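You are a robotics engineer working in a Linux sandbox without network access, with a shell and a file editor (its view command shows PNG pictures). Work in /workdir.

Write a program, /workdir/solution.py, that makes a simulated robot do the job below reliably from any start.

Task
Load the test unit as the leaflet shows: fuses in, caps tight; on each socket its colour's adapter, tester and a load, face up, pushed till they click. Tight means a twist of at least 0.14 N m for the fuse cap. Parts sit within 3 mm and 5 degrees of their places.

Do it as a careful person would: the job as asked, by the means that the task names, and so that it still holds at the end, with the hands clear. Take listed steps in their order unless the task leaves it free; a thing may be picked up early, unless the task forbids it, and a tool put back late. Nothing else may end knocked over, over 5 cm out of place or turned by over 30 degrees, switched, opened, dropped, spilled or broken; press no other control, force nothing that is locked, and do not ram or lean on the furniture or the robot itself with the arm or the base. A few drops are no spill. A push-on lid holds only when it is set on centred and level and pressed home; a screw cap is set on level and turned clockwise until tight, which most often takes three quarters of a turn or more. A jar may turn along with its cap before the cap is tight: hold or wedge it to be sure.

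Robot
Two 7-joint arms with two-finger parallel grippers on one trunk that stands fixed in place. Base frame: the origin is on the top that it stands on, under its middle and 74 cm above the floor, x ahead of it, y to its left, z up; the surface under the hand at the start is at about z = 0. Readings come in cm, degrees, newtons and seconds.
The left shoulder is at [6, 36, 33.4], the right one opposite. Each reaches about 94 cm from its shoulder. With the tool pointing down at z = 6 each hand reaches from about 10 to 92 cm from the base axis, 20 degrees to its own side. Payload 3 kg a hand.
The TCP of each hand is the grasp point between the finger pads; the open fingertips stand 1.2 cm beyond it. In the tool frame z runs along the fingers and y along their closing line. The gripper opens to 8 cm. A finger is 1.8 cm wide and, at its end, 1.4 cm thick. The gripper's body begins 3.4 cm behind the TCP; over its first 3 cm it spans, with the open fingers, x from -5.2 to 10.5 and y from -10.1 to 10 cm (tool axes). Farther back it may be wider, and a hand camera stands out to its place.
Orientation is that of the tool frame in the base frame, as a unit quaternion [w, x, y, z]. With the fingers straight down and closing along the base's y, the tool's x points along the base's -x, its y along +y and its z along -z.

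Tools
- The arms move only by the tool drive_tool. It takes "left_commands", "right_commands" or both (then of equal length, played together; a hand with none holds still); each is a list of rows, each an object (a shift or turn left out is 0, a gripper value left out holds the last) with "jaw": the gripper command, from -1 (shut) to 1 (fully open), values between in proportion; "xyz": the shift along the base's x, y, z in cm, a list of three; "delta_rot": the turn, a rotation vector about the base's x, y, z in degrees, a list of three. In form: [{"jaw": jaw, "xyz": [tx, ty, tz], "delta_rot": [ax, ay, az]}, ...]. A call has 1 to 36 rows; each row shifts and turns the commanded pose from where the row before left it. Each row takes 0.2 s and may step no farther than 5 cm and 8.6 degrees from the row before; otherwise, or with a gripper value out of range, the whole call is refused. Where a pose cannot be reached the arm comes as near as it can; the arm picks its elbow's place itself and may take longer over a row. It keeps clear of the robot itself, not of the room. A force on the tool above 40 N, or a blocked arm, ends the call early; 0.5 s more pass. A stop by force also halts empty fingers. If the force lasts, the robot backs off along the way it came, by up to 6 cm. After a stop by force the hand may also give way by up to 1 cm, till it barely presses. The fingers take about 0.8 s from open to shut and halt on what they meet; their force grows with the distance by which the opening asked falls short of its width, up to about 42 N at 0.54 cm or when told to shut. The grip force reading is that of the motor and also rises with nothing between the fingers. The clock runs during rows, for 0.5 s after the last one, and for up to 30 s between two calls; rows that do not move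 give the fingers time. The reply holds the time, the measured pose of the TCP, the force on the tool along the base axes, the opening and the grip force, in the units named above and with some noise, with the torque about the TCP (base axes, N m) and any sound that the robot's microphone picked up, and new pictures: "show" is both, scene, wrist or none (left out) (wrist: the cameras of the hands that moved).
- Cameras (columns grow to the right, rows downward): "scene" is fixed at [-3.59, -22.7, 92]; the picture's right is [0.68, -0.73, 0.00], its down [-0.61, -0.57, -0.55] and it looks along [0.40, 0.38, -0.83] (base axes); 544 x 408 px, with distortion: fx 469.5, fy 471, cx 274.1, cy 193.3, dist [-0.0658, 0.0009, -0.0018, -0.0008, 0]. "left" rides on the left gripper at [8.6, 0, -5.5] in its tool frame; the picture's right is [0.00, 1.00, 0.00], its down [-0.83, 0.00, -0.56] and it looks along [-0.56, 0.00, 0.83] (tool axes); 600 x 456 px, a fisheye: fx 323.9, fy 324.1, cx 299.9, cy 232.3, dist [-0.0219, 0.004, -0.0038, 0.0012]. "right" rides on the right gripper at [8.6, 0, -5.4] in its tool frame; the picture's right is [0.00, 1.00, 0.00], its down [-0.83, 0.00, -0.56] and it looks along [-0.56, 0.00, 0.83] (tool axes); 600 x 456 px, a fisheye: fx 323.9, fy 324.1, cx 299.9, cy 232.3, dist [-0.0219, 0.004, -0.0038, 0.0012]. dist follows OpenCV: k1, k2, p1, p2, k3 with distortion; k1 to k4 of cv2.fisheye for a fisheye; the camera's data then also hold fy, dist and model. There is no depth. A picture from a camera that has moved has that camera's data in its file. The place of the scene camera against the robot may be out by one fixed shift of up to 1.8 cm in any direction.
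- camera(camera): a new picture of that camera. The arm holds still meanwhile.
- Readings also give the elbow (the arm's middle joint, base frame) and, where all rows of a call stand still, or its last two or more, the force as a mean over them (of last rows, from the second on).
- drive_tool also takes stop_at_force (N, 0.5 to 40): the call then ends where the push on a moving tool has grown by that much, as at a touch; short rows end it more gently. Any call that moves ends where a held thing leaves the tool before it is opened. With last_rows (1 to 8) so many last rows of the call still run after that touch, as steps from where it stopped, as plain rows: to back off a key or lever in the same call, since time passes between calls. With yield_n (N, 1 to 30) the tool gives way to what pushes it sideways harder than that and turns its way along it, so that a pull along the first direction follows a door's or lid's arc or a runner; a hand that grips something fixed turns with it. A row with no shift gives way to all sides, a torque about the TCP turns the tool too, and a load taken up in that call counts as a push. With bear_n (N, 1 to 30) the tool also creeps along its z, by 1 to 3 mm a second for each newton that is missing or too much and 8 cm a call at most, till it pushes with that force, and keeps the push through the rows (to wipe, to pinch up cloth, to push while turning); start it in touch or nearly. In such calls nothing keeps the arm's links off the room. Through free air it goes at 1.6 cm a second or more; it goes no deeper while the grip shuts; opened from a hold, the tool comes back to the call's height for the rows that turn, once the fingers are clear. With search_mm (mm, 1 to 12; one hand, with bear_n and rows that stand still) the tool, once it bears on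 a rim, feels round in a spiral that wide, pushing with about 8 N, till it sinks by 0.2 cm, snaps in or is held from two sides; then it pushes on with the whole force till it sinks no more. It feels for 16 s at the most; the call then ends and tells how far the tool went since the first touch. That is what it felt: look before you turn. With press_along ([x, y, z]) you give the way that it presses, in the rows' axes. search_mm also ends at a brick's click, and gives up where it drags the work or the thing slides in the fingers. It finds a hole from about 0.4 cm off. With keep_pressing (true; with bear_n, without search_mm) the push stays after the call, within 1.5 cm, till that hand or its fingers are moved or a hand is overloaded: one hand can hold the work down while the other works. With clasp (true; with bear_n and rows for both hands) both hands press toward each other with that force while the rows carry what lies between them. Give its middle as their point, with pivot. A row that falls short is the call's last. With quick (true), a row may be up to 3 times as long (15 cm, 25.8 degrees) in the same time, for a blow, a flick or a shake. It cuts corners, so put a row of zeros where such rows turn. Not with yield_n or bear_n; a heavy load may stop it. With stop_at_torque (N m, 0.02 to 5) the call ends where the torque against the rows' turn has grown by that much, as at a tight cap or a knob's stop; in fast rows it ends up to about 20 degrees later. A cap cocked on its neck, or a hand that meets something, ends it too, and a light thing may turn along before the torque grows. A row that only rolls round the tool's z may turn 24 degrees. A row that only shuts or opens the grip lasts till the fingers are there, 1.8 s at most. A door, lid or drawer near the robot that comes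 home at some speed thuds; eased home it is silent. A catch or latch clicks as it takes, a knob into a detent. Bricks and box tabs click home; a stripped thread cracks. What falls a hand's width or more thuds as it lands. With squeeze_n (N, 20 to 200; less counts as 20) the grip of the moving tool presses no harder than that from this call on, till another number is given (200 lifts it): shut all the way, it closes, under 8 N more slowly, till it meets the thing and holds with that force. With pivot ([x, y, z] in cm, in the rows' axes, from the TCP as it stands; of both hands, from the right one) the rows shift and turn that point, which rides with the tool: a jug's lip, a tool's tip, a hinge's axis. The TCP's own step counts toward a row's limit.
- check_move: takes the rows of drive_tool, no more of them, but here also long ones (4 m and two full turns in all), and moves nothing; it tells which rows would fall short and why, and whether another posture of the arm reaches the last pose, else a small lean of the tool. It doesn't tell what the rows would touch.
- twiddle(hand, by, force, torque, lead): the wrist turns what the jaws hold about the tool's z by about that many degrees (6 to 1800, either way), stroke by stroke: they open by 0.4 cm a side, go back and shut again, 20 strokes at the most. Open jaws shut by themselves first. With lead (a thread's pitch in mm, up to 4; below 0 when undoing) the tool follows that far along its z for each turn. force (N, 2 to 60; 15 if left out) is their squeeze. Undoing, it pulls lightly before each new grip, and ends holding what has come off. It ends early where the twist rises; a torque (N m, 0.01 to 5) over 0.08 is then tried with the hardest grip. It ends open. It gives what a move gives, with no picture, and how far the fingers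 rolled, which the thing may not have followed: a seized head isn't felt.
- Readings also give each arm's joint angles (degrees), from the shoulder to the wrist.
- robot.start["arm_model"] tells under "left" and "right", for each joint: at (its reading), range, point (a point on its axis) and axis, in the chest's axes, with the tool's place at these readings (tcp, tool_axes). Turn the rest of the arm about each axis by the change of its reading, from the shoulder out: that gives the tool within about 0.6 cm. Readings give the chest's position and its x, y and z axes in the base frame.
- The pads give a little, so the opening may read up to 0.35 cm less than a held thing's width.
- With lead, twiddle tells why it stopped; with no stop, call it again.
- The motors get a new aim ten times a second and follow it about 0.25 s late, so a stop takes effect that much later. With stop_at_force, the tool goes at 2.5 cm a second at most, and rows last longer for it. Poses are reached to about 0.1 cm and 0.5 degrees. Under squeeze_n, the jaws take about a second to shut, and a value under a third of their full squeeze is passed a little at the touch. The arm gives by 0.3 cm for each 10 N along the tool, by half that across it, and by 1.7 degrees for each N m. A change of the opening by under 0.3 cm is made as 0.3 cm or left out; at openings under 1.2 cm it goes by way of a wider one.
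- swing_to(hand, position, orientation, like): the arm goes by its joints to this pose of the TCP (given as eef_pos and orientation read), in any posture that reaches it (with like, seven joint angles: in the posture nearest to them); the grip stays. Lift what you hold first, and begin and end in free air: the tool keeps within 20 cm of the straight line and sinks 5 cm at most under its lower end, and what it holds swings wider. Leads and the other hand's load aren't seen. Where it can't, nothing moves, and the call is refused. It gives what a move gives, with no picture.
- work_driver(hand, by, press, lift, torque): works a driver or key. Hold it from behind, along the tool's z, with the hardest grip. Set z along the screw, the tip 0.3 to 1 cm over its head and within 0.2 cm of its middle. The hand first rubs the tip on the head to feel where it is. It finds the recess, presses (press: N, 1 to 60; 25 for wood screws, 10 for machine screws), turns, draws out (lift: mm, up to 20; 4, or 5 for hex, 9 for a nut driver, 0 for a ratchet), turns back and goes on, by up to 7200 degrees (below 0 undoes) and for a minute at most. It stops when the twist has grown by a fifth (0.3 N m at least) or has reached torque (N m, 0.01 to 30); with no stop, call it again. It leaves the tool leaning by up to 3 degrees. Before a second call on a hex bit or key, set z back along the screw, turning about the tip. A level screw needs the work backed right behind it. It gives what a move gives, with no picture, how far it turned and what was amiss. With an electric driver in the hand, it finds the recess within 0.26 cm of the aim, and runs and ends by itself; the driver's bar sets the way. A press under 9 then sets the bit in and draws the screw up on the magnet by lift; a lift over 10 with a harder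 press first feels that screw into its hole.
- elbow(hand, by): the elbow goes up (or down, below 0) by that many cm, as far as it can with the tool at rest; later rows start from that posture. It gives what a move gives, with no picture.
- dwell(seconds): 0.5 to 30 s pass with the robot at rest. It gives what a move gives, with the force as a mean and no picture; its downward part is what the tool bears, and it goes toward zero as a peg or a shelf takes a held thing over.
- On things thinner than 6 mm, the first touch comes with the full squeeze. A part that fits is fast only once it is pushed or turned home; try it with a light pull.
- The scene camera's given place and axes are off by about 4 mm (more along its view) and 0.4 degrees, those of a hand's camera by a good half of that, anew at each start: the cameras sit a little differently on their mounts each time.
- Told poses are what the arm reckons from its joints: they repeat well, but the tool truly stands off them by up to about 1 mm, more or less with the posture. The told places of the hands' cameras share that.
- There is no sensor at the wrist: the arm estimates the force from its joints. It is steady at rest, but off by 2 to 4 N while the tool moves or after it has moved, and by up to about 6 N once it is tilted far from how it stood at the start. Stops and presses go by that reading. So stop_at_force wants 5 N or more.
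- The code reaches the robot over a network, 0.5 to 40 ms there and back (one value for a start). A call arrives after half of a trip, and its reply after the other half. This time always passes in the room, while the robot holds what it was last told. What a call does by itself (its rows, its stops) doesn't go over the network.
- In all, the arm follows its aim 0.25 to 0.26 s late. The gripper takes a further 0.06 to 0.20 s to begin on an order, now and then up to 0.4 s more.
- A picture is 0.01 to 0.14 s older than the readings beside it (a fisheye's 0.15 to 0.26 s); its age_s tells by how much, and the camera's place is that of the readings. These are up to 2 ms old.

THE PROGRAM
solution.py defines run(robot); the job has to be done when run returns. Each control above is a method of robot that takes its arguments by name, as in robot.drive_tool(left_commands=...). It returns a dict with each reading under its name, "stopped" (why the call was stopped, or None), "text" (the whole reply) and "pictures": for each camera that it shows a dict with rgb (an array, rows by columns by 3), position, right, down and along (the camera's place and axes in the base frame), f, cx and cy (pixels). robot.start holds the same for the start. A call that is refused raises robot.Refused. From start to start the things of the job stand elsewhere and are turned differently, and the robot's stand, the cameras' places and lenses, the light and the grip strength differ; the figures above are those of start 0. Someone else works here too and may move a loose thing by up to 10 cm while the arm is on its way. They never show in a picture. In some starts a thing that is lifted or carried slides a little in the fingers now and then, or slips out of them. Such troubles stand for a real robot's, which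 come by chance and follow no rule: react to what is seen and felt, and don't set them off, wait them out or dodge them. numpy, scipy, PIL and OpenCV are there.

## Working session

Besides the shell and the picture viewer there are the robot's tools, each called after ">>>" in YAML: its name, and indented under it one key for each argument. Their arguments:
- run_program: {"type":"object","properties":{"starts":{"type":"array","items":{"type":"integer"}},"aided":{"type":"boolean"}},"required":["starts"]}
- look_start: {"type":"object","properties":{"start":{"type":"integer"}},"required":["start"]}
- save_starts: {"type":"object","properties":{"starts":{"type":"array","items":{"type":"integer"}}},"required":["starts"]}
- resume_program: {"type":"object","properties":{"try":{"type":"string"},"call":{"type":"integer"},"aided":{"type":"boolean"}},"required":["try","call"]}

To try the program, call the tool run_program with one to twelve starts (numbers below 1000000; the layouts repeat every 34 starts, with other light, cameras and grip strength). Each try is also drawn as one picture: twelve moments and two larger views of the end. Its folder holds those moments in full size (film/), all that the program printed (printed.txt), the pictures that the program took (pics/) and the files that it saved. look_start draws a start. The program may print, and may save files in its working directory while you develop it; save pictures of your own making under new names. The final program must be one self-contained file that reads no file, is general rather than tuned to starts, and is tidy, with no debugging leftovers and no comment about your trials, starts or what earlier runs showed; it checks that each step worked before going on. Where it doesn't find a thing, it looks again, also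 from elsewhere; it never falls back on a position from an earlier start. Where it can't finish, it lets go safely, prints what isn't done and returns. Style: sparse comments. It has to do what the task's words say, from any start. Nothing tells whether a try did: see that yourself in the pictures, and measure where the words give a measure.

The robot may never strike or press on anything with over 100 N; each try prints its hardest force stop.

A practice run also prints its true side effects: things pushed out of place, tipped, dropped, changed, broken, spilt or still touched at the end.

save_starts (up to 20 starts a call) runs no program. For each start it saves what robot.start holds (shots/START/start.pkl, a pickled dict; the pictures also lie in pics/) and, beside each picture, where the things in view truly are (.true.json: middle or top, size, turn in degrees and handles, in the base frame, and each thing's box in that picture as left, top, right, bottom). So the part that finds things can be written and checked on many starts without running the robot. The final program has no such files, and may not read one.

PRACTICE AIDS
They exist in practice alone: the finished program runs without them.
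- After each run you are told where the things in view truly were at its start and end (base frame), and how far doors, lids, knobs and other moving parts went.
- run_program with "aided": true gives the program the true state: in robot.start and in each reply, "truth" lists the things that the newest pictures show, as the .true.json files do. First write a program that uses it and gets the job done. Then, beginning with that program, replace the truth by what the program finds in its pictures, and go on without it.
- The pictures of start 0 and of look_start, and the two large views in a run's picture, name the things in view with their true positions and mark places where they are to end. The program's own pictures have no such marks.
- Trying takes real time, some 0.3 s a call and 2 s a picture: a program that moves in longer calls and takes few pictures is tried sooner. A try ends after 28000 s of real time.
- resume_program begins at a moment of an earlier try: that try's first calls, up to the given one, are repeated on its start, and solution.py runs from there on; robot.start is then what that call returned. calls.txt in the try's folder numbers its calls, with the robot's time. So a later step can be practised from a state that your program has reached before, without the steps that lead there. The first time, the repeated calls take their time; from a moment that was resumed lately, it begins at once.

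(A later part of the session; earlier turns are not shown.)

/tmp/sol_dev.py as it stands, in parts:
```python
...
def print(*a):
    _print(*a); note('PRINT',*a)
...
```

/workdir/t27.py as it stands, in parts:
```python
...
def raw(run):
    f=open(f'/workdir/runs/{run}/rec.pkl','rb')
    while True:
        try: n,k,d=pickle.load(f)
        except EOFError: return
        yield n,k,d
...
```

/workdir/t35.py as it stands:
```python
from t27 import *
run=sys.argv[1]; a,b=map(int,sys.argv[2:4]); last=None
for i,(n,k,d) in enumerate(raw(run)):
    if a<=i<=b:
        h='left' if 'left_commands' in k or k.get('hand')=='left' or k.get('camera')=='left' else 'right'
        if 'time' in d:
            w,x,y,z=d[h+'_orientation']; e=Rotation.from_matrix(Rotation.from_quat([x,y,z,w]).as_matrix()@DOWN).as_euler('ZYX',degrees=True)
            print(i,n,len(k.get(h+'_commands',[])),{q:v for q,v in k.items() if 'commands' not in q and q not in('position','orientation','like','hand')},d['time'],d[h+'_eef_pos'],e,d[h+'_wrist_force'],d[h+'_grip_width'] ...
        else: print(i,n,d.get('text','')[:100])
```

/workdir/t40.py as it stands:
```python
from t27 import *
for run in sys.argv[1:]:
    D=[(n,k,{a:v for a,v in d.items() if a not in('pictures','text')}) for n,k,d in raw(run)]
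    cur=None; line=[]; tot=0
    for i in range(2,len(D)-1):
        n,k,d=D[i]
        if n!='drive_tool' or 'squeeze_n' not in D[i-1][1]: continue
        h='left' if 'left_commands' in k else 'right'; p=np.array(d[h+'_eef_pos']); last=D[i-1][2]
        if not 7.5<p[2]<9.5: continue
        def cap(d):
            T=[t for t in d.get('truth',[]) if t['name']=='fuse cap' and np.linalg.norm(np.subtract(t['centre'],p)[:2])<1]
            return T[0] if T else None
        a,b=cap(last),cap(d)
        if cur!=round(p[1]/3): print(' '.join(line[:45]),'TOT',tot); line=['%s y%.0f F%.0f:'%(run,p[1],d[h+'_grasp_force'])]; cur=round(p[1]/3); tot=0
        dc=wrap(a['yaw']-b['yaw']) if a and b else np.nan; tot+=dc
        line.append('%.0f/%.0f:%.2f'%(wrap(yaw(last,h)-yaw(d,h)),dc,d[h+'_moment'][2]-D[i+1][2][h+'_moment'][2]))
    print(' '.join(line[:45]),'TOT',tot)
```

>>> run_program:
  starts: [9,13,14,15,16,17,18,19,20,21,22,24]
  aided: true

```text
start 9: the program ran to its end; ended at 1142 s after 851 calls; force stops 1, the hardest at 40 N; side effects: none; picture: runs/036_start9/film.png
truly, at the start (base frame, cm): cartridge fuse middle [24.9, -22.1, 1.9], turned -160.0 degrees; cartridge fuse middle [37.4, -25.9, 1.9], turned -25.0 degrees; cartridge fuse middle [43.9, -11.3, 1.9], turned -20.0 degrees; power adapter middle [38.0, -0.2, 1.6], turned -85.0 degrees; usb tester middle [29.6, -51.9, 0.8], turned -76.0 degrees; load resistor middle [26.1, -43.7, 1.0], turned -88.0 degrees; fuse cap middle [12.1, -5.4, 1.4], turned 13.0 degrees; power adapter middle [27.4, 0.7, 1.6], turned -90.0 degrees; usb tester middle [20.8, -35.0, 0.8], turned -61.0 degrees; load resistor middle [38.4, -52.3, 1.0], turned -65.0 degrees; fuse cap middle [33.2,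 -12.0, 1.4], turned 178.0 degrees; power adapter middle [38.4, 7.0, 1.6], turned -87.0 degrees; usb tester middle [36.3, -44.4, 0.8], turned -79.0 degrees; load resistor middle [43.2, -38.8, 1.0], turned -90.0 degrees; fuse cap middle [39.2, -33.2, 1.4], turned -71.0 degrees; power adapter middle [29.2, 6.9, 1.6], turned -91.0 degrees
truly, at the end (base frame, cm): cartridge fuse middle [49.7, -16.2, 6.1], turned 109.0 degrees; cartridge fuse middle [49.7, -8.8, 6.1], turned -38.0 degrees; cartridge fuse middle [49.7, -23.8, 6.1], turned -20.0 degrees; power adapter middle [43.3, -8.8, 3.2], turned -90.0 degrees; usb tester middle [37.7, -8.8, 3.1], turned -90.0 degrees; load resistor middle [32.8, -16.3, 3.0], turned -90.0 degrees; fuse cap middle [49.7, -23.7, 7.2], turned -2.0 degrees; power adapter middle [43.3, -16.3, 3.2], turned -90.0 degrees; usb tester middle [37.7, -16.3, 3.1], turned -90.0 degrees; load resistor middle [32.8, -23.8, 3.0], turned -90.0 degrees; fuse cap middle [49.7, -8.8, 7.2], turned -167.0 degrees; power adapter middle [43.3, -23.8, 3.2], turned -90.0 degrees; usb tester middle [37.7, -23.8, 3.1], turned -90.0 degrees; load resistor middle [32.8, -31.3, 3.1], turned -90.0 degrees; fuse cap middle [49.7, -31.2, 7.2], turned -115.0 degrees; power adapter middle [43.3, -31.3, 3.2], turned -90.0 degrees
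blue channel, fuse: no room to take the fuse
red channel, tester: something is in the hand's way
The test unit is loaded.
end t=1142.0 cpu=80 calls=851

start 13: the program ran to its end; ended at 1180 s after 858 calls; force stops 0; side effects: none; picture: runs/036_start13/film.png
truly, at the start (base frame, cm): cartridge fuse middle [28.4, 17.9, 1.9], turned 70.0 degrees; cartridge fuse middle [34.1, 24.5, 1.9], turned -73.0 degrees; cartridge fuse middle [44.1, 7.4, 1.9], turned -137.0 degrees; cartridge fuse middle [42.2, 10.8, 1.9], turned 45.0 degrees; power adapter middle [38.3, 39.7, 1.6], turned -77.0 degrees; usb tester middle [19.2, -7.8, 0.8], turned -69.0 degrees; load resistor middle [17.5, 0.7, 1.0], turned -73.0 degrees; fuse cap middle [40.5, 29.9, 1.4], turned 124.0 degrees; power adapter middle [28.0, 40.7, 1.6], turned -94.0 degrees; usb tester middle [19.8, 13.3, 0.8], turned -66.0 degrees; load resistor middle [34.4, -11.5, 1.0], turned -88.0 degrees; fuse cap middle [42.4, 22.9, 1.4], turned 98.0 degrees; power adapter middle [38.4, 47.0, 1.6], turned -87.0 degrees; usb tester middle [30.3, -5.5, 0.8], turned -81.0 degrees; load resistor middle [44.7, -3.1, 1.0], turned -91.0 degrees; fuse cap middle [48.2, 49.9, 1.4], turned 37.0 degrees
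truly, at the end (base frame, cm): power adapter middle [43.3, 31.3, 3.2], turned -90.0 degrees; usb tester middle [37.7, 31.3, 3.1], turned -90.0 degrees; load resistor middle [32.8, 23.7, 3.0], turned -90.0 degrees; fuse cap middle [49.7, 23.8, 7.2], turned 125.0 degrees; power adapter middle [43.3, 23.8, 3.2], turned -90.0 degrees; usb tester middle [37.7, 23.7, 3.1], turned -90.0 degrees; load resistor middle [32.8, 8.8, 3.1], turned -90.0 degrees; fuse cap middle [49.7, 16.3, 7.2], turned 93.0 degrees; power adapter middle [43.3, 16.3, 3.2], turned -90.0 degrees; usb tester middle [37.7, 16.3, 3.1], turned -90.0 degrees; load resistor middle [32.8, 31.2, 3.0], turned -90.0 degrees; fuse cap middle [49.7, 31.3, 7.2], turned 38.0 degrees; power adapter middle [43.3, 8.8, 3.2], turned -90.0 degrees; usb tester middle [37.7, 8.8, 3.1], turned -90.0 degrees; load resistor middle [32.8, 16.3, 3.0], turned -90.0 degrees; fuse cap middle [49.7, 8.8, 7.2], turned 53.0 degrees
red channel, load: the load is not where it was
blue channel, load: something is in the hand's way
green channel, load: something is in the hand's way
The test unit is loaded.
end t=1180.3 cpu=95 calls=858

start 14: the program ran to its end; ended at 1113 s after 813 calls; force stops 1, the hardest at 40 N; side effects: none; picture: runs/036_start14/film.png
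truly, at the start (base frame, cm): cartridge fuse middle [33.9, -12.4, 1.9], turned 121.0 degrees; cartridge fuse middle [37.9, -7.0, 1.9], turned 91.0 degrees; cartridge fuse middle [44.1, -34.3, 1.9], turned -13.0 degrees; cartridge fuse middle [30.0, -23.4, 1.9], turned 107.0 degrees; power adapter middle [37.5, -0.3, 1.6], turned -89.0 degrees; usb tester middle [26.0, -53.0, 0.8], turned -100.0 degrees; load resistor middle [24.0, -42.8, 1.0], turned -105.0 degrees; fuse cap middle [13.5, -20.8, 1.4], turned 166.0 degrees; power adapter middle [28.1, 0.8, 1.6], turned -90.0 degrees; usb tester middle [26.4, -27.6, 0.8], turned -98.0 degrees; load resistor middle [40.1, -53.7, 1.0], turned -92.0 degrees; fuse cap middle [31.5, -16.9, 1.4], turned 118.0 degrees; power adapter middle [38.4, 7.0, 1.6], turned -87.0 degrees; usb tester middle [45.1, -48.8, 0.8], turned -91.0 degrees; load resistor middle [48.6, -41.7, 1.0], turned -83.0 degrees; fuse cap middle [35.6, -23.8, 1.4], turned 32.0 degrees
truly, at the end (base frame, cm): cartridge fuse middle [49.7, -16.2, 6.1], turned 79.0 degrees; cartridge fuse middle [49.7, -23.7, 6.1], turned 92.0 degrees; cartridge fuse middle [49.7, -31.2, 6.1], turned -42.0 degrees; cartridge fuse middle [49.7, -8.7, 6.1], turned 77.0 degrees; power adapter middle [43.3, -8.7, 3.2], turned -90.0 degrees; usb tester middle [37.7, -8.8, 3.1], turned -90.0 degrees; load resistor middle [32.8, -8.8, 3.0], turned -90.0 degrees; fuse cap middle [49.7, -31.2, 7.2], turned 76.0 degrees; power adapter middle [43.3, -16.2, 3.2], turned -90.0 degrees; usb tester middle [37.7, -16.3, 3.1], turned -90.0 degrees; load resistor middle [32.8, -23.8, 3.1], turned -90.0 degrees; fuse cap middle [49.7, -8.7, 7.2], turned 118.0 degrees; power adapter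 middle [43.3, -23.7, 3.2], turned -90.0 degrees; usb tester middle [37.7, -23.8, 3.1], turned -90.0 degrees; load resistor middle [32.8, -31.3, 3.1], turned -90.0 degrees; fuse cap middle [49.7, -16.2, 7.2], turned 32.0 degrees
The test unit is loaded.
end t=1113.5 cpu=69 calls=813

start 15: the program ran to its end; ended at 2256 s after 1655 calls; force stops 0; side effects: none; picture: runs/036_start15/film.png
truly, at the start (base frame, cm): cartridge fuse middle [25.9, -26.7, 1.9], turned -63.0 degrees; cartridge fuse middle [22.9, 8.6, 2.1], turned -99.0 degrees; cartridge fuse middle [43.8, -23.2, 1.9], turned 55.0 degrees; cartridge fuse middle [16.8, -14.1, 1.9], turned 10.0 degrees; power adapter middle [38.0, -1.2, 1.6], turned -81.0 degrees; usb tester middle [26.6, -49.4, 0.8], turned -109.0 degrees; load resistor middle [21.8, -43.9, 1.0], turned -90.0 degrees; fuse cap middle [34.5, -18.1, 1.4], turned -85.0 degrees; power adapter middle [27.6, 0.7, 1.6], turned -89.0 degrees; usb tester middle [33.1, -27.1, 0.8], turned -69.0 degrees; load resistor middle [35.5, -53.1, 1.0], turned -91.0 degrees; fuse cap middle [34.5, -13.6, 1.4], turned 91.0 degrees; power adapter middle [38.4, 7.0, 1.6], turned -87.0 degrees; usb tester middle [22.8, -32.3, 0.8], turned -72.0 degrees; load resistor middle [44.5, -40.9, 1.0], turned -86.0 degrees; fuse cap middle [48.5, 3.8, 1.4], turned -20.0 degrees
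truly, at the end (base frame, cm): cartridge fuse middle [49.7, -31.3, 6.1], turned 55.0 degrees; power adapter middle [43.3, -8.8, 3.2], turned -90.0 degrees; usb tester middle [37.7, -8.8, 3.1], turned -90.0 degrees; load resistor middle [32.8, -16.3, 3.0], turned -90.0 degrees; fuse cap middle [49.7, -23.7, 7.2], turned -85.0 degrees; power adapter middle [43.3, -16.3, 3.2], turned -90.0 degrees; usb tester middle [37.7, -16.3, 3.1], turned -90.0 degrees; load resistor middle [32.8, -23.8, 3.1], turned -90.0 degrees; fuse cap middle [49.7, -16.2, 7.2], turned 47.0 degrees; power adapter middle [43.3, -23.8, 3.2], turned -90.0 degrees; usb tester middle [37.7, -23.8, 3.1], turned -90.0 degrees; load resistor middle [32.8, -31.3, 3.1], turned -90.0 degrees; fuse cap middle [49.7, -31.2, 7.2], turned 41.0 degrees; power adapter middle [43.3, -31.3, 3.2], turned -90.0 degrees; usb tester middle [37.7, -31.3, 3.1], turned -90.0 degrees; load resistor middle [32.8, -8.8, 3.1], turned -90.0 degrees
red channel, cap: the cap does not get tight
red channel, cap: the cap does not get tight
red channel, cap: the cap does not get tight
red channel, cap: the cap does not get tight
red channel, cap: the cap does not get tight
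green channel, cap: the cap does not get tight
Not done: cap of the red channel
end t=2255.7 cpu=70 calls=1655

start 16: the program ran to its end; ended at 1154 s after 840 calls; force stops 1, the hardest at 40 N; side effects: none; picture: runs/036_start16/film.png
truly, at the start (base frame, cm): cartridge fuse middle [12.8, -13.4, 1.9], turned 150.0 degrees; cartridge fuse middle [26.2, -23.7, 1.9], turned -123.0 degrees; cartridge fuse middle [43.0, -12.4, 1.9], turned 65.0 degrees; cartridge fuse middle [43.0, -15.7, 1.9], turned -59.0 degrees; power adapter middle [38.0, 0.0, 1.6], turned -96.0 degrees; usb tester middle [22.0, -51.5, 0.8], turned -92.0 degrees; load resistor middle [25.7, -43.7, 1.0], turned -84.0 degrees; fuse cap middle [16.3, -22.8, 1.4], turned -43.0 degrees; power adapter middle [28.6, 0.0, 1.6], turned -94.0 degrees; usb tester middle [18.3, -28.9, 0.8], turned -113.0 degrees; load resistor middle [33.9, -49.3, 1.0], turned -118.0 degrees; fuse cap middle [15.7, -1.7, 1.4], turned -76.0 degrees; power adapter middle [38.9, 6.8, 1.6], turned -84.0 degrees; usb tester middle [36.3, -43.0, 0.8], turned -86.0 degrees; load resistor middle [34.5, -31.0, 1.0], turned -75.0 degrees; fuse cap middle [60.0, 11.6, 1.4], turned -115.0 degrees
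truly, at the end (base frame, cm): cartridge fuse middle [49.7, -31.2, 6.1], turned 69.0 degrees; cartridge fuse middle [49.7, -23.8, 6.1], turned -57.0 degrees; power adapter middle [43.3, -8.7, 3.2], turned -90.0 degrees; usb tester middle [37.7, -8.8, 3.1], turned -90.0 degrees; load resistor middle [32.8, -16.3, 2.8], turned -90.0 degrees; fuse cap middle [49.7, -8.7, 7.2], turned -133.0 degrees; power adapter middle [43.3, -16.2, 3.2], turned -90.0 degrees; usb tester middle [37.7, -16.3, 3.0], turned -90.0 degrees; load resistor middle [32.8, -8.8, 3.0], turned -90.0 degrees; fuse cap middle [49.7, -31.2, 7.2], turned 80.0 degrees; power adapter middle [43.3, -23.7, 3.2], turned -90.0 degrees; usb tester middle [37.7, -23.8, 3.1], turned -90.0 degrees; load resistor middle [32.8, -23.8, 3.1], turned -90.0 degrees; fuse cap middle [49.7, -16.2, 7.2], turned -55.0 degrees; power adapter middle [43.3, -31.2, 3.2], turned -90.0 degrees; usb tester middle [37.7, -31.2, 3.1], turned -90.0 degrees
red channel, cap: the cap is not where it was
The test unit is loaded.
end t=1154.1 cpu=83 calls=840

start 17: the program ran to its end; ended at 1168 s after 864 calls; force stops 0; side effects: none; picture: runs/036_start17/film.png
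truly, at the start (base frame, cm): cartridge fuse middle [16.6, -22.5, 1.9], turned 121.0 degrees; cartridge fuse middle [15.3, -3.5, 1.9], turned -136.0 degrees; cartridge fuse middle [27.6, -13.4, 1.9], turned 135.0 degrees; cartridge fuse middle [37.9, -14.9, 1.9], turned 74.0 degrees; power adapter middle [37.1, 0.2, 1.6], turned -86.0 degrees; usb tester middle [28.2, -48.1, 0.8], turned -93.0 degrees; load resistor middle [18.0, -34.9, 1.0], turned -90.0 degrees; power adapter middle [28.6, 0.0, 1.6], turned -94.0 degrees; usb tester middle [21.9, -40.5, 0.8], turned -69.0 degrees; load resistor middle [43.7, -53.1, 1.0], turned -102.0 degrees; fuse cap middle [42.9, -21.3, 1.4], turned 108.0 degrees; power adapter middle [38.4, 7.0, 1.6], turned -87.0 degrees; usb tester middle [46.1, -44.1, 0.8], turned -63.0 degrees; load resistor middle [40.1, -28.5, 1.0], turned -96.0 degrees; fuse cap middle [29.9, -22.2, 1.4], turned 44.0 degrees; power adapter middle [29.0, 7.2, 1.6], turned -93.0 degrees
truly, at the end (base frame, cm): cartridge fuse middle [49.7, -8.7, 6.1], turned 135.0 degrees; cartridge fuse middle [49.7, -16.2, 6.1], turned 78.0 degrees; power adapter middle [43.3, -8.8, 3.1], turned -90.0 degrees; usb tester middle [37.7, -8.8, 3.0], turned -90.0 degrees; load resistor middle [32.8, -31.2, 3.1], turned -90.0 degrees; fuse cap middle [49.7, -23.7, 7.2], turned 100.0 degrees; power adapter middle [43.3, -16.3, 3.2], turned -90.0 degrees; usb tester middle [37.7, -16.2, 3.1], turned -90.0 degrees; load resistor middle [32.8, -23.7, 3.0], turned -90.0 degrees; fuse cap middle [49.7, -31.2, 7.2], turned 108.0 degrees; power adapter middle [43.3, -23.8, 3.2], turned -90.0 degrees; usb tester middle [37.7, -23.7, 3.1], turned -90.0 degrees; load resistor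 middle [32.8, -8.8, 2.9], turned -90.0 degrees; fuse cap middle [49.7, -8.7, 7.2], turned 44.0 degrees; power adapter middle [43.3, -31.3, 3.2], turned -90.0 degrees; usb tester middle [37.7, -31.2, 3.1], turned -90.0 degrees
blue channel, adapter: the blue tester is not where it was
The test unit is loaded.
end t=1168.4 cpu=82 calls=864

start 18: the program ran to its end; ended at 1068 s after 773 calls; force stops 1, the hardest at 40 N; side effects: none; picture: runs/036_start18/film.png
truly, at the start (base frame, cm): cartridge fuse middle [29.3, 30.8, 1.9], turned -76.0 degrees; cartridge fuse middle [27.7, 27.3, 1.9], turned 117.0 degrees; cartridge fuse middle [43.0, 28.0, 1.9], turned 58.0 degrees; cartridge fuse middle [32.4, 33.1, 1.9], turned 81.0 degrees; power adapter middle [37.7, 49.9, 1.6], turned -91.0 degrees; usb tester middle [24.2, 3.1, 0.8], turned -106.0 degrees; load resistor middle [17.1, 18.5, 1.0], turned -64.0 degrees; fuse cap middle [38.0, 42.3, 1.4], turned 73.0 degrees; power adapter middle [28.9, 50.0, 1.6], turned -96.0 degrees; usb tester middle [21.0, 12.3, 0.8], turned -110.0 degrees; load resistor middle [36.4, 1.9, 1.0], turned -83.0 degrees; fuse cap middle [12.4, 50.4, 1.4], turned 86.0 degrees; power adapter middle [38.4, 56.2, 1.6], turned -92.0 degrees; usb tester middle [38.1, 7.2, 0.8], turned -82.0 degrees; load resistor middle [38.5, 18.1, 1.0], turned -101.0 degrees; fuse cap middle [52.0, 67.5, 1.4], turned 27.0 degrees
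truly, at the end (base frame, cm): power adapter middle [43.3, 41.3, 3.2], turned -90.0 degrees; usb tester middle [37.7, 41.3, 3.1], turned -90.0 degrees; load resistor middle [32.8, 33.8, 3.0], turned -90.0 degrees; fuse cap middle [49.7, 33.8, 7.2], turned 74.0 degrees; power adapter middle [43.3, 33.8, 3.2], turned -90.0 degrees; usb tester middle [37.7, 33.8, 3.1], turned -90.0 degrees; load resistor middle [32.8, 41.3, 3.1], turned -90.0 degrees; fuse cap middle [49.7, 18.8, 7.2], turned 26.0 degrees; power adapter middle [43.3, 26.3, 3.2], turned -90.0 degrees; usb tester middle [37.7, 26.3, 3.1], turned -90.0 degrees; load resistor middle [32.8, 18.8, 3.0], turned -90.0 degrees; fuse cap middle [49.7, 26.3, 7.2], turned 12.0 degrees; power adapter middle [43.3, 18.8, 3.2], turned -90.0 degrees; usb tester middle [37.7, 18.8, 3.1], turned -90.0 degrees; load resistor middle [32.8, 26.3, 3.0], turned -90.0 degrees; fuse cap middle [49.7, 41.3, 7.2], turned 26.0 degrees
The test unit is loaded.
end t=1068.4 cpu=69 calls=773

start 19: the program ran to its end; ended at 1367 s after 967 calls; force stops 0; side effects: none; picture: runs/036_start19/film.png
truly, at the start (base frame, cm): cartridge fuse middle [25.0, 3.4, 1.9], turned 51.0 degrees; cartridge fuse middle [11.3, 18.5, 1.9], turned -67.0 degrees; cartridge fuse middle [32.9, 15.6, 1.9], turned -125.0 degrees; cartridge fuse middle [36.3, 23.1, 1.9], turned 70.0 degrees; power adapter middle [38.5, 38.7, 1.6], turned -89.0 degrees; usb tester middle [27.0, -10.0, 0.8], turned -72.0 degrees; load resistor middle [34.0, 8.0, 1.0], turned -64.0 degrees; fuse cap middle [17.2, 2.8, 1.4], turned -14.0 degrees; power adapter middle [28.6, 40.0, 1.6], turned -94.0 degrees; usb tester middle [25.8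, -4.0, 0.8], turned -92.0 degrees; load resistor middle [36.4, -10.0, 1.0], turned -116.0 degrees; fuse cap middle [13.9, -11.3, 1.4], turned 120.0 degrees; power adapter middle [38.4, 47.0, 1.6], turned -87.0 degrees; usb tester middle [35.0, -3.0, 0.8], turned -97.0 degrees; load resistor middle [46.5, -2.7, 1.0], turned -97.0 degrees; fuse cap middle [38.5, 16.2, 1.4], turned -22.0 degrees
truly, at the end (base frame, cm): power adapter middle [43.3, 31.3, 3.2], turned -90.0 degrees; usb tester middle [37.7, 31.2, 3.2], turned -90.0 degrees; load resistor middle [32.8, 31.2, 3.1], turned -90.0 degrees; fuse cap middle [49.7, 31.3, 7.2], turned -13.0 degrees; power adapter middle [43.3, 23.8, 3.2], turned -90.0 degrees; usb tester middle [37.7, 23.7, 3.1], turned -90.0 degrees; load resistor middle [32.8, 8.7, 3.1], turned -90.0 degrees; fuse cap middle [49.7, 16.3, 7.2], turned 121.0 degrees; power adapter middle [43.3, 16.3, 3.1], turned -90.0 degrees; usb tester middle [37.7, 16.2, 3.0], turned -90.0 degrees; load resistor middle [32.8, 23.8, 3.1], turned -90.0 degrees; fuse cap middle [49.7, 23.8, 7.2], turned -22.0 degrees; power adapter middle [43.3, 8.8, 3.2], turned -90.0 degrees; usb tester middle [37.7, 8.7, 3.1], turned -90.0 degrees; load resistor middle [32.8, 16.2, 2.9], turned -90.0 degrees; fuse cap middle [49.7, 8.8, 7.2], turned 108.0 degrees
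green channel, load: something is in the hand's way
blue channel, load: something is in the hand's way
yellow channel, load: something is in the hand's way
green channel, load: the load slipped out
blue channel, load: something is in the hand's way
The test unit is loaded.
end t=1367.0 cpu=115 calls=967

start 20: the program ran to its end; ended at 1274 s after 915 calls; force stops 0; side effects: none; picture: runs/036_start20/film.png
truly, at the start (base frame, cm): cartridge fuse middle [34.2, 13.9, 1.9], turned -96.0 degrees; cartridge fuse middle [29.2, 33.2, 1.9], turned -110.0 degrees; cartridge fuse middle [16.8, 29.9, 1.9], turned 46.0 degrees; cartridge fuse middle [12.7, 19.8, 1.9], turned 15.0 degrees; power adapter middle [37.5, 38.9, 1.6], turned -86.0 degrees; usb tester middle [14.5, 3.4, 0.8], turned -106.0 degrees; load resistor middle [24.6, 9.6, 1.0], turned -116.0 degrees; fuse cap middle [36.5, 20.0, 1.4], turned -90.0 degrees; power adapter middle [28.6, 40.0, 1.6], turned -94.0 degrees; usb tester middle [25.3, -2.4, 0.8], turned -79.0 degrees; load resistor middle [33.6, -9.9, 1.0], turned -99.0 degrees; fuse cap middle [41.4, 9.5, 1.4], turned -169.0 degrees; power adapter middle [38.7, 45.9, 1.6], turned -84.0 degrees; usb tester middle [35.9, -2.8, 0.8], turned -98.0 degrees; load resistor middle [47.0, -2.0, 1.0], turned -75.0 degrees; fuse cap middle [43.9, 59.1, 1.4], turned 77.0 degrees
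truly, at the end (base frame, cm): power adapter middle [43.3, 31.3, 3.2], turned -90.0 degrees; usb tester middle [37.7, 31.3, 3.1], turned -90.0 degrees; load resistor middle [32.8, 31.3, 2.9], turned -90.0 degrees; fuse cap middle [49.7, 23.8, 7.2], turned -90.0 degrees; power adapter middle [43.3, 23.8, 3.2], turned -90.0 degrees; usb tester middle [37.7, 23.7, 3.1], turned -90.0 degrees; load resistor middle [32.8, 8.8, 3.0], turned -90.0 degrees; fuse cap middle [49.7, 31.3, 7.2], turned 157.0 degrees; power adapter middle [43.3, 16.3, 3.2], turned -90.0 degrees; usb tester middle [37.7, 16.3, 3.1], turned -90.0 degrees; load resistor middle [32.8, 16.3, 3.0], turned -90.0 degrees; fuse cap middle [49.7, 8.8, 7.2], turned 92.0 degrees; power adapter middle [43.3, 8.8, 3.2], turned -90.0 degrees; usb tester middle [37.7, 8.8, 3.1], turned -90.0 degrees; load resistor middle [32.8, 23.7, 3.0], turned -90.0 degrees; fuse cap middle [49.7, 16.3, 7.2], turned -35.0 degrees
green channel, load: something is in the hand's way
blue channel, load: something is in the hand's way
yellow channel, load: something is in the hand's way
The test unit is loaded.
end t=1273.8 cpu=99 calls=915

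start 21: the program ran to its end; ended at 1316 s after 940 calls; force stops 0; side effects: none; picture: runs/036_start21/film.png
truly, at the start (base frame, cm): cartridge fuse middle [41.2, 37.6, 1.9], turned -152.0 degrees; cartridge fuse middle [31.6, 13.3, 1.9], turned 69.0 degrees; cartridge fuse middle [33.0, 40.1, 1.9], turned -16.0 degrees; cartridge fuse middle [34.7, 34.4, 1.9], turned -176.0 degrees; power adapter middle [38.2, 50.7, 1.6], turned -90.0 degrees; usb tester middle [23.1, 2.0, 0.8], turned -86.0 degrees; load resistor middle [26.4, 6.7, 1.0], turned -87.0 degrees; fuse cap middle [15.5, 49.7, 1.4], turned 42.0 degrees; power adapter middle [28.6, 50.0, 1.6], turned -94.0 degrees; usb tester middle [22.6, 19.0, 0.8], turned -72.0 degrees; load resistor middle [35.8, -2.3, 1.0], turned -110.0 degrees; fuse cap middle [10.1, 11.2, 1.4], turned 91.0 degrees; power adapter middle [38.2, 56.9, 1.6], turned -88.0 degrees; usb tester middle [43.1, 8.1, 0.8], turned -87.0 degrees; load resistor middle [39.4, 20.6, 1.0], turned -102.0 degrees; fuse cap middle [40.5, 26.9, 1.4], turned 70.0 degrees
truly, at the end (base frame, cm): power adapter middle [43.3, 41.2, 3.2], turned -90.0 degrees; usb tester middle [37.7, 41.2, 3.1], turned -90.0 degrees; load resistor middle [32.8, 33.7, 3.1], turned -90.0 degrees; fuse cap middle [49.7, 18.8, 7.2], turned -3.0 degrees; power adapter middle [43.3, 33.7, 3.2], turned -90.0 degrees; usb tester middle [37.7, 33.7, 3.1], turned -90.0 degrees; load resistor middle [32.8, 26.2, 3.1], turned -90.0 degrees; fuse cap middle [49.7, 26.3, 7.2], turned 105.0 degrees; power adapter middle [43.3, 26.3, 3.2], turned -90.0 degrees; usb tester middle [37.7, 26.2, 3.1], turned -90.0 degrees; load resistor middle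 [32.8, 18.8, 3.0], turned -90.0 degrees; fuse cap middle [49.7, 33.8, 7.2], turned 70.0 degrees; power adapter middle [43.3, 18.8, 3.2], turned -90.0 degrees; usb tester middle [37.7, 18.7, 3.1], turned -90.0 degrees; load resistor middle [32.8, 41.2, 3.0], turned -90.0 degrees; fuse cap middle [49.7, 41.3, 7.2], turned -21.0 degrees
green channel, tester: the green tester is not where it was
green channel, load: something is in the hand's way
green channel, load: something is in the hand's way
The test unit is loaded.
end t=1316.2 cpu=111 calls=940

start 22: the program ran to its end; ended at 1172 s after 857 calls; force stops 2, the hardest at 40 N; side effects: none; picture: runs/036_start22/film.png
truly, at the start (base frame, cm): cartridge fuse middle [39.3, -13.9, 1.9], turned 140.0 degrees; cartridge fuse middle [32.8, -21.3, 1.9], turned 40.0 degrees; cartridge fuse middle [43.8, -12.6, 1.9], turned -48.0 degrees; power adapter middle [38.2, -0.5, 1.6], turned -85.0 degrees; usb tester middle [23.7, -49.0, 0.8], turned -94.0 degrees; load resistor middle [23.4, -32.5, 1.0], turned -97.0 degrees; fuse cap middle [31.4, -17.2, 1.4], turned -167.0 degrees; power adapter middle [27.4, 0.3, 1.6], turned -90.0 degrees; usb tester middle [21.7, -37.9, 0.8], turned -104.0 degrees; load resistor middle [43.9, -53.9, 1.0], turned -100.0 degrees; fuse cap middle [26.1, -22.6, 1.4], turned 164.0 degrees; power adapter middle [38.5, 6.1, 1.6], turned -91.0 degrees; usb tester middle [34.6, -42.3, 0.8], turned -88.0 degrees; load resistor middle [43.4, -38.0, 1.0], turned -107.0 degrees; fuse cap middle [34.9, -8.9, 1.4], turned -67.0 degrees; power adapter middle [29.0, 7.2, 1.6], turned -93.0 degrees
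truly, at the end (base frame, cm): cartridge fuse middle [49.7, -16.3, 6.1], turned 140.0 degrees; cartridge fuse middle [49.7, -8.7, 6.1], turned 101.0 degrees; cartridge fuse middle [49.7, -31.2, 6.1], turned -49.0 degrees; power adapter middle [43.3, -8.8, 3.2], turned -90.0 degrees; usb tester middle [37.7, -8.8, 3.1], turned -90.0 degrees; load resistor middle [32.8, -8.8, 2.9], turned -90.0 degrees; fuse cap middle [49.7, -8.8, 7.2], turned -168.0 degrees; power adapter middle [43.3, -16.3, 3.2], turned -90.0 degrees; usb tester middle [37.7, -16.2, 3.1], turned -90.0 degrees; load resistor middle [32.8, -23.7, 3.0], turned -90.0 degrees; fuse cap middle [49.7, -23.7, 7.2], turned -166.0 degrees; power adapter middle [43.3, -23.8, 3.2], turned -90.0 degrees; usb tester middle [37.7, -23.7, 3.1], turned -90.0 degrees; load resistor middle [32.8, -16.2, 3.0], turned -90.0 degrees; fuse cap middle [49.7, -16.2, 7.2], turned -67.0 degrees; power adapter middle [43.3, -31.3, 3.2], turned -90.0 degrees
The test unit is loaded.
end t=1171.8 cpu=66 calls=857

start 24: the program ran to its end; ended at 1298 s after 942 calls; force stops 0; side effects: none; picture: runs/036_start24/film.png
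truly, at the start (base frame, cm): cartridge fuse middle [15.3, -29.8, 1.9], turned -143.0 degrees; cartridge fuse middle [37.1, -12.9, 1.9], turned -56.0 degrees; cartridge fuse middle [54.3, 8.7, 1.9], turned 167.0 degrees; power adapter middle [37.3, -0.9, 1.6], turned -89.0 degrees; usb tester middle [23.6, -45.4, 0.8], turned -111.0 degrees; load resistor middle [33.4, -30.5, 1.0], turned -68.0 degrees; fuse cap middle [28.1, -22.3, 1.4], turned 153.0 degrees; power adapter middle [28.6, 0.0, 1.6], turned -94.0 degrees; usb tester middle [23.2, -33.6, 0.8], turned -79.0 degrees; load resistor middle [36.9, -48.8, 1.0], turned -85.0 degrees; fuse cap middle [16.6, -9.8, 1.4], turned -137.0 degrees; power adapter middle [38.2, 6.9, 1.6], turned -91.0 degrees; usb tester middle [34.7, -42.5, 0.8], turned -94.0 degrees; load resistor middle [47.4, -42.1, 1.0], turned -70.0 degrees; fuse cap middle [42.6, -20.6, 1.4], turned 17.0 degrees; power adapter middle [29.0, 7.2, 1.6], turned -93.0 degrees
truly, at the end (base frame, cm): cartridge fuse middle [49.7, -16.3, 6.1], turned -57.0 degrees; cartridge fuse middle [49.7, -23.7, 6.1], turned -148.0 degrees; power adapter middle [43.3, -8.8, 3.2], turned -90.0 degrees; usb tester middle [37.7, -8.8, 3.1], turned -90.0 degrees; load resistor middle [32.8, -16.3, 3.0], turned 90.0 degrees; fuse cap middle [49.7, -23.8, 7.2], turned 153.0 degrees; power adapter middle [43.3, -16.3, 3.2], turned -90.0 degrees; usb tester middle [37.7, -16.3, 3.1], turned -90.0 degrees; load resistor middle [32.8, -31.3, 3.0], turned -90.0 degrees; fuse cap middle [49.7, -16.2, 7.2], turned -152.0 degrees; power adapter middle [43.3, -23.8, 3.1], turned -90.0 degrees; usb tester middle [37.7, -23.8, 2.9], turned -90.0 degrees; load resistor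 middle [32.7, -23.8, 2.7], turned -90.0 degrees; fuse cap middle [49.7, -31.2, 7.2], turned 14.0 degrees; power adapter middle [43.3, -31.3, 3.2], turned -90.0 degrees; usb tester middle [37.7, -31.3, 3.1], turned -90.0 degrees
blue channel, adapter: the blue adapter slipped out
blue channel, tester: the load slipped out
The test unit is loaded.
end t=1298.4 cpu=92 calls=942
```

```bash
cd /workdir && python3 t40.py 036_start15 | cut -c1-600; grep -h screw runs/036_start{9,13,14,16,17,18,19,20,21,22,24}/log.txt | awk '{print NF-3}' | sort -n | uniq -c | tr '\n' ';'
```

```text
 TOT 0
036_start15 y-9 F26: 78/nan:-0.04 68/nan:-0.02 58/nan:0.02 78/nan:0.01 68/nan:-0.04 58/nan:-0.06 78/nan:-0.02 68/nan:0.02 58/nan:-0.02 78/nan:-0.02 68/nan:-0.07 58/nan:0.06 78/nan:0.02 68/nan:-0.03 58/nan:0.03 78/nan:-0.07 68/nan:0.14 58/nan:0.13 78/nan:-0.02 68/nan:0.13 58/nan:0.19 78/nan:0.00 68/nan:0.16 58/nan:0.20 78/nan:0.04 67/nan:0.16 58/nan:0.16 78/nan:0.01 68/nan:0.17 58/nan:0.14 78/nan:0.06 68/nan:0.11 58/nan:0.15 78/nan:-0.01 68/nan:0.19 58/nan:0.20 78/nan:0.07 68/nan:0.14 58/nan:0.11 78/nan:0.00 78/nan:0.03 68/nan:0.15 58/nan:0.13 78/nan:0.02 TOT nan
036_start15 y-16 F26: 78/78:-0.01 68/68:-0.02 58/58:0.00 78/77:0.00 68/68:-0.03 58/58:0.02 78/78:-0.01 68/68:0.01 58/59:-0.01 78/78:-0.02 68/68:0.08 58/58:-0.05 78/78:-0.01 68/68:0.01 58/58:0.07 78/60:0.24 68/0:0.10 58/0:0.09 78/0:0.18 68/0:0.26 58/0:0.08 78/0:0.22 TOT 1080.0
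036_start15 y-24 F26: 78/78:-0.03 68/68:-0.01 58/58:0.00 78/77:-0.03 68/68:-0.03 58/58:0.02 78/78:0.00 68/68:-0.01 58/58:0.01 78/77:-0.01 68/68:-0.04 58/58:-0.03 78/77:-0.03 68/68:-0.03 58/58:0.02 78/61:0.06 68/0:0.18 58/0:0.20 78/0:0.08 68/0:0.05 58/0:0.17 78/0:0.12 68/0:0.17 58/0:0.20 78/0:0.05 68/0:0.04 58/0:0.21 78/0:0.17 68/0:0.06 58/0:0.21 78/0:0.09 68/0:0.08 58/0:0.25 78/0:0.10 68/0:0.12 58/0:0.16 78/0:0.01 68/0:0.12 58/0:0.18 78/0:0.23 78/0:0.11 68/0:0.23 58/0:0.18 78/0:0.14 TOT 1078.0
036_start15 y-31 F30: 79/78:0.02 69/69:0.09 58/59:0.10 78/78:0.08 68/68:0.00 58/57:-0.02 78/78:0.01 68/68:0.04 58/58:0.03 78/78:0.04 68/69:-0.01 58/58:0.02 79/78:0.07 68/68:0.05 58/58:0.10 78/56:0.35 68/0:0.14 58/0:0.22 TOT 1078.0
     23 18;     13 19;      4 20;      2 21;      1 23;      1 28;
```

```bash
cd /workdir && cat > t42.py <<'E'
from t27 import *
import re
# final heights of loads with the insertion history
rows=[]
for run in sys.argv[1:]:
    L=[l.rstrip() for l in open(f'runs/{run}/log.txt')]
    D=[(n,k,{a:v for a,v in d.items() if a not in('pictures','text')}) for n,k,d in raw(run)]
    np_=0
    for l in L:
        w=l.split()
        if w[2]=='pick': np_=0; pitch=re.findall(r'\[([^\]]*)\]',l)[1].split()[4]
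        if w[2]=='probe': np_+=1; ip=int(w[0]); pr=re.findall(r'\[([^\]]*)\]',l)
        if w[2]=='at' and w[3]=='load':
            i=int(w[0]); h='left' if 'left_commands' in D[i][1] else 'right'; p=D[i][2][h+'_eef_pos']
            def st(j):
                T=sorted([t for t in D[j][2].get('truth',[]) if abs(t['centre'][1]-p[1])<1.5 and t['centre'][0]>28 and 2<t['centre'][2]<5 and t['name'][:4] in('load','usb ','powe')],key=lambda t:-t['centre'][0])
                return ' '.join('%.1f/%s'%(t['centre'][2],t['tilt']) for t in T)
            def zz(j): return '%.2f'%(D[j][2][h+'_eef_pos'][2]-D[ip-1][2][h+'_eef_pos'][2])
            last=max(j for j in range(len(D)) if any(t['name'][:4]=='load' and abs(t['centre'][1]-p[1])<1 and abs(t['centre'][0]-32.8)<.5 and t['centre'][2]>2 for t in D[j][2].get('truth') or []) or j==0)
            print(run[9:],i,'p'+pitch,'n%d'%np_,'|',st(ip-1),'|',zz(ip),st(ip),'|',zz(i),st(i),'F',D[i][2][h+'_wrist_force'][2],'|',st(i+1),'|',st(last))
E
python3 t42.py 036_start{16,17,19,20,22,24,14}
```

```text
16 742 p0 n1 | 3.2/90 3.1/91 3.1/90 | 0.00 3.2/90 3.1/91 3.1/90 | -0.15 3.2/90 3.1/91 3.0/91 F 2.6 | 3.2/90 3.1/91 3.0/91 | 3.2/90 3.1/91 3.0/91
16 780 p35 n10 | 3.2/91 3.0/92 3.1/90 | -0.15 3.2/91 3.0/92 2.9/90 | -0.31 3.1/91 3.0/92 2.8/92 F 4.7 | 3.2/91 3.0/93 2.8/92 | 3.2/91 3.0/93 2.8/92
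16 800 p8 n1 | 3.2/90 3.1/91 3.2/90 | -0.06 3.2/90 3.2/90 3.2/90 | -0.13 3.2/90 3.1/91 3.1/90 F 2.6 | 3.2/90 3.1/91 3.1/91 | 3.2/90 3.1/91 3.1/91
16 835 p15 n1 |  | -0.03  | -0.17  F 3.5 |  | 
17 785 p0 n1 | 3.1/91 3.0/91 2.9/90 | 0.01 3.1/91 3.0/91 3.0/90 | -0.14 3.1/91 3.0/92 2.9/91 F 1.4 | 3.1/91 3.0/92 2.9/91 | 3.1/91 3.0/92 2.9/91
17 805 p0 n1 | 3.2/90 3.1/91 | 0.01 3.2/90 3.1/91 | -0.06 3.2/90 3.1/91 F 2.1 | 3.2/90 3.1/91 | 
17 825 p15 n1 | 3.2/90 3.2/90 3.0/90 | 0.11 3.2/90 3.2/91 3.1/90 | -0.15 3.2/90 3.1/92 2.9/91 F 3.6 | 3.2/90 3.1/91 3.0/91 | 3.2/90 3.1/91 3.0/91
17 859 p15 n1 | 3.2/90 | -0.03 3.1/90 | -0.14 3.1/90 F 5.2 | 3.1/90 | 3.1/90
19 737 p15 n3 | 3.2/90 3.2/90 3.3/90 | -0.06 3.2/90 3.2/90 3.2/90 | -0.15 3.2/90 3.1/90 3.1/89 F 0.6 | 3.2/90 3.2/90 3.1/90 | 3.2/90 3.2/90 3.1/90
19 846 p15 n1 | 3.2/90 3.2/90 3.2/90 | -0.02 3.2/90 3.1/91 3.1/90 | -0.11 3.2/90 3.1/91 3.0/89 F 4.4 | 3.2/90 3.1/91 3.1/90 | 3.2/90 3.1/91 3.1/90
19 923 p25 n3 | 3.1/91 3.0/92 | -0.05 3.2/91 3.1/91 | -0.14 3.1/91 3.0/92 F 2.3 | 3.1/91 3.0/92 | 
19 962 p0 n3 | 3.2/90 | -0.05 3.1/90 | -0.09 3.0/90 F 0.4 | 3.1/90 | 3.1/90
20 742 p15 n1 | 3.2/90 3.1/91 3.0/90 | -0.03 3.2/90 3.1/92 3.0/90 | -0.18 3.2/91 3.0/92 2.9/92 F 3.4 | 3.2/90 3.1/92 2.9/92 | 3.2/90 3.1/92 2.9/92
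20 855 p15 n1 | 3.2/90 3.2/91 | -0.05 3.2/90 3.1/91 | -0.19 3.2/90 3.0/92 F 5.7 | 3.2/90 3.1/92 | 
20 875 p0 n1 | 3.2/90 3.2/90 3.1/90 | -0.06 3.2/90 3.1/92 3.1/89 | -0.21 3.2/90 3.1/91 3.0/91 F 3.2 | 3.2/90 3.1/91 3.0/91 | 3.2/90 3.1/91 3.0/91
20 910 p0 n1 | 3.1/90 | -0.03 3.1/89 | -0.21 2.9/91 F 3.9 | 3.0/91 | 3.0/91
22 790 p35 n1 | 3.2/90 3.2/90 3.1/90 | -0.05 3.2/90 3.1/91 3.0/90 | -0.21 3.2/90 3.0/92 2.9/91 F 2.9 | 3.2/90 3.1/92 2.9/92 | 3.2/90 3.1/92 2.9/92
22 812 p15 n1 | 3.2/90 3.1/91 3.1/90 | -0.07 3.2/90 3.1/91 3.1/90 | -0.18 3.2/91 3.0/92 2.9/91 F 1.6 | 3.2/91 3.1/91 3.0/91 | 3.2/91 3.1/91 3.0/91
22 832 p15 n1 | 3.2/90 3.2/90 3.1/90 | -0.06 3.2/90 3.1/91 3.1/90 | -0.21 3.2/90 3.0/92 2.9/91 F 2.2 | 3.2/90 3.1/92 3.0/91 | 3.2/90 3.1/92 3.0/91
22 852 p15 n1 | 3.2/90 | -0.06 3.2/90 | -0.19 3.2/90 F 1.6 | 3.2/90 | 
24 770 p0 n1 | 3.2/90 3.1/90 | -0.02 3.2/90 3.1/91 | -0.08 3.2/91 3.0/92 F 2.3 | 3.2/91 3.1/91 | 
24 790 p8 n1 | 3.2/90 3.1/90 3.1/90 | -0.03 3.2/90 3.1/91 3.1/90 | -0.10 3.2/91 3.1/92 3.0/89 F 2.1 | 3.2/91 3.0/92 3.0/90 | 3.2/91 3.1/91 3.0/91
24 791 p8 n1 | 3.2/90 3.1/90 3.1/90 | -0.03 3.2/90 3.1/91 3.1/90 | -0.15 3.2/91 3.0/92 3.0/90 F 2.8 | 3.2/90 3.1/91 3.0/90 | 3.2/91 3.1/91 3.0/91
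24 917 p8 n17 | 3.1/92 2.9/93 2.9/90 | -0.06 3.1/92 2.9/92 2.8/90 | -0.15 3.1/92 2.8/93 2.7/90 F 3.0 | 3.1/92 2.9/93 2.7/91 | 3.1/92 2.9/93 2.7/91
24 937 p35 n1 | 3.2/90 3.3/91 | -0.15 3.2/90 3.1/90 | -0.30 3.2/91 3.0/89 F 5.7 | 3.2/91 3.0/90 | 3.2/91 3.0/90
14 701 p35 n1 | 3.2/90 3.2/90 3.2/90 | -0.12 3.2/90 3.1/91 3.1/90 | -0.22 3.2/91 3.0/92 3.0/89 F 4.3 | 3.2/90 3.1/92 3.0/90 | 3.2/90 3.1/92 3.0/90
14 740 p8 n2 | 3.2/90 3.1/91 | -0.05 3.2/90 3.1/91 | -0.12 3.2/91 3.1/91 F 2.6 | 3.2/91 3.1/91 | 
14 774 p8 n1 | 3.2/90 3.2/90 3.3/90 | -0.12 3.2/90 3.2/90 3.1/90 | -0.19 3.2/90 3.1/91 3.1/90 F 2.1 | 3.2/90 3.1/91 3.1/90 | 3.2/90 3.1/91 3.1/90
14 808 p15 n1 | 3.3/90 | -0.05 3.2/90 | -0.15 3.1/89 F 2.9 | 3.1/90 | 3.1/90
```

```bash
cd /workdir && grep -E "at cap|screw" runs/036_start15/log.txt | head -3 | cut -c1-60; python3 t35.py 036_start15 220 226 | cut -c1-120; cat > solution.py <<'E'
import numpy as np
def run(robot):
    def go(rows,**k): return robot.drive_tool(right_commands=rows,**k)
    def rot(*a): return [{'delta_rot':[0,0,float(x)]} for x in a]
    r=robot.start; print(r['right_eef_pos'],r['right_orientation'],r['right_grip_width'])
    w=3.7; go([{'jaw':w/4-1}])
    for name,sq in (('fast',30),('slowend',30),('slowend',200)):
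        out=[]; T=[]
        for L in range(30,78,3):
            rows=[L/np.ceil(L/13)]*int(np.ceil(L/13)) if name=='fast' else [(L-6)/np.ceil((L-6)/13)]*int(np.ceil((L-6)/13))+[3,2,1]
            go([{'jaw':-1}],squeeze_n=sq)
            a=go(rot(*[-x for x in rows])); b=go([{'jaw':w/4-1}]); go(rot(L/4,L/4,L/4,L/4))
            T.append(a['right_moment'][2]-b['right_moment'][2]); out.append('%.2f(%.2f)'%(T[-1],a['right_grip_width']))
        print(name,a['right_grasp_force'],'%.2f'%np.mean(T),' '.join(out),a.get('heard') or '')
E
```

```text
107 171 at cap [-0.05 0.01 -0.02]
269 394 screw -0.04 -0.02 0.02 0.01 -0.04 -0.06 -0.02 0.02 -
437 619 screw 0.03 0.15 0.13 0.02 0.16 0.15 0.02 0.17 0.14 0
220 drive_tool 7 {} 326.9 [49.75, -8.79, 8.62] [-39.99   0.15   0.07] [1.7, 0.7, -0.2] 2.69 [ 33.  20.  -1. 134.   1.  2
221 drive_tool 1 {} 327.8 [49.74, -8.79, 8.61] [-39.99   0.15   0.07] [1.7, 0.7, -0.5] 3.69 [ 33.  20.  -1. 134.   1.  2
222 drive_tool 4 {} 329.2 [49.81, -8.76, 8.66] [38.18  0.47  0.4 ] [0.8, 0.0, -1.9] 3.69 [ 15.  21.  15. 134. -11.  27. 
223 drive_tool 1 {'squeeze_n': 30} 331.0 [49.79, -8.73, 8.66] [38.18  0.5   0.3 ] [0.3, 0.2, -1.7] 2.72 [ 16.  21.  15. 
224 drive_tool 6 {} 332.7 [49.78, -8.79, 8.62] [-29.66   0.25   0.05] [1.9, -1.2, -0.5] 2.74 [ 29.  20.   3. 134.  -1.  
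225 drive_tool 1 {} 333.6 [49.77, -8.79, 8.61] [-30.13   0.25   0.05] [0.9, -1.1, -0.5] 3.73 [ 29.  20.   3. 134.  -1.  
226 drive_tool 4 {} 334.9 [49.82, -8.77, 8.65] [38.18  0.54  0.19] [0.3, 0.4, -0.7] 3.73 [ 16.  21.  15. 134. -11.  27. 
```

>>> resume_program:
  try: "036_start15"
  call: 222

```text
start 15: the program ran to its end; ended at 588 s after 193 calls; force stops 0; side effects: none; picture: runs/037_start15/film.png
truly, at the start (base frame, cm): cartridge fuse middle [25.9, -26.7, 1.9], turned -63.0 degrees; cartridge fuse middle [22.9, 8.6, 2.1], turned -99.0 degrees; cartridge fuse middle [43.8, -23.2, 1.9], turned 55.0 degrees; cartridge fuse middle [16.8, -14.1, 1.9], turned 10.0 degrees; power adapter middle [38.0, -1.2, 1.6], turned -81.0 degrees; usb tester middle [26.6, -49.4, 0.8], turned -109.0 degrees; load resistor middle [21.8, -43.9, 1.0], turned -90.0 degrees; fuse cap middle [34.5, -18.1, 1.4], turned -85.0 degrees; power adapter middle [27.6, 0.7, 1.6], turned -89.0 degrees; usb tester middle [33.1, -27.1, 0.8], turned -69.0 degrees; load resistor middle [35.5, -53.1, 1.0], turned -91.0 degrees; fuse cap middle [34.5, -13.6, 1.4], turned 91.0 degrees; power adapter middle [38.4, 7.0, 1.6], turned -87.0 degrees; usb tester middle [22.8, -32.3, 0.8], turned -72.0 degrees; load resistor middle [44.5, -40.9, 1.0], turned -86.0 degrees; fuse cap middle [48.5, 3.8, 1.4], turned -20.0 degrees
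truly, at the end (base frame, cm): cartridge fuse middle [49.7, -23.7, 6.1], turned -114.0 degrees; cartridge fuse middle [49.7, -31.3, 6.1], turned 55.0 degrees; cartridge fuse middle [49.7, -16.3, 6.1], turned 11.0 degrees; power adapter middle [38.0, -1.2, 1.6], turned -81.0 degrees; usb tester middle [26.6, -49.4, 0.8], turned -109.0 degrees; load resistor middle [21.8, -43.9, 1.0], turned -90.0 degrees; fuse cap middle [34.5, -18.1, 1.4], turned -85.0 degrees; power adapter middle [27.6, 0.7, 1.6], turned -89.0 degrees; usb tester middle [33.1, -27.1, 0.8], turned -69.0 degrees; load resistor middle [35.5, -53.1, 1.0], turned -91.0 degrees; fuse cap middle [34.5, -13.6, 1.4], turned 91.0 degrees; power adapter middle [38.4, 7.0, 1.6], turned -87.0 degrees; usb tester middle [22.8, -32.3, 0.8], turned -72.0 degrees; load resistor middle [44.5, -40.9, 1.0], turned -86.0 degrees; fuse cap middle [48.5, 3.8, 1.4], turned -20.0 degrees; power adapter middle [29.0, 7.2, 1.6], turned -93.0 degrees
[49.79, -8.76, 8.67] [-0.005, -0.327, 0.945, 0.002] 3.69
fast 24.0 0.14 0.11(2.73) 0.18(2.74) 0.12(2.74) 0.20(2.73) 0.20(2.72) 0.13(2.71) 0.04(2.69) 0.21(2.69) 0.18(2.71) 0.15(2.72) 0.16(2.73) 0.09(2.73) 0.13(2.74) 0.10(2.74) 0.12(2.73) 0.06(2.72) 
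slowend 25.1 0.20 0.22(2.72) 0.21(2.73) 0.06(2.73) 0.16(2.73) 0.21(2.72) 0.17(2.71) 0.17(2.69) 0.34(2.69) 0.25(2.69) 0.15(2.72) 0.21(2.72) 0.35(2.73) 0.21(2.73) 0.18(2.73) 0.17(2.72) 0.14(2.71) 
slowend 44.2 0.34 0.39(2.69) 0.43(2.69) 0.30(2.71) 0.32(2.69) 0.29(2.69) 0.26(2.68) 0.26(2.68) 0.29(2.67) 0.48(2.68) 0.30(2.68) 0.43(2.69) 0.38(2.69) 0.43(2.71) 0.28(2.69) 0.28(2.69) 0.25(2.68)
```

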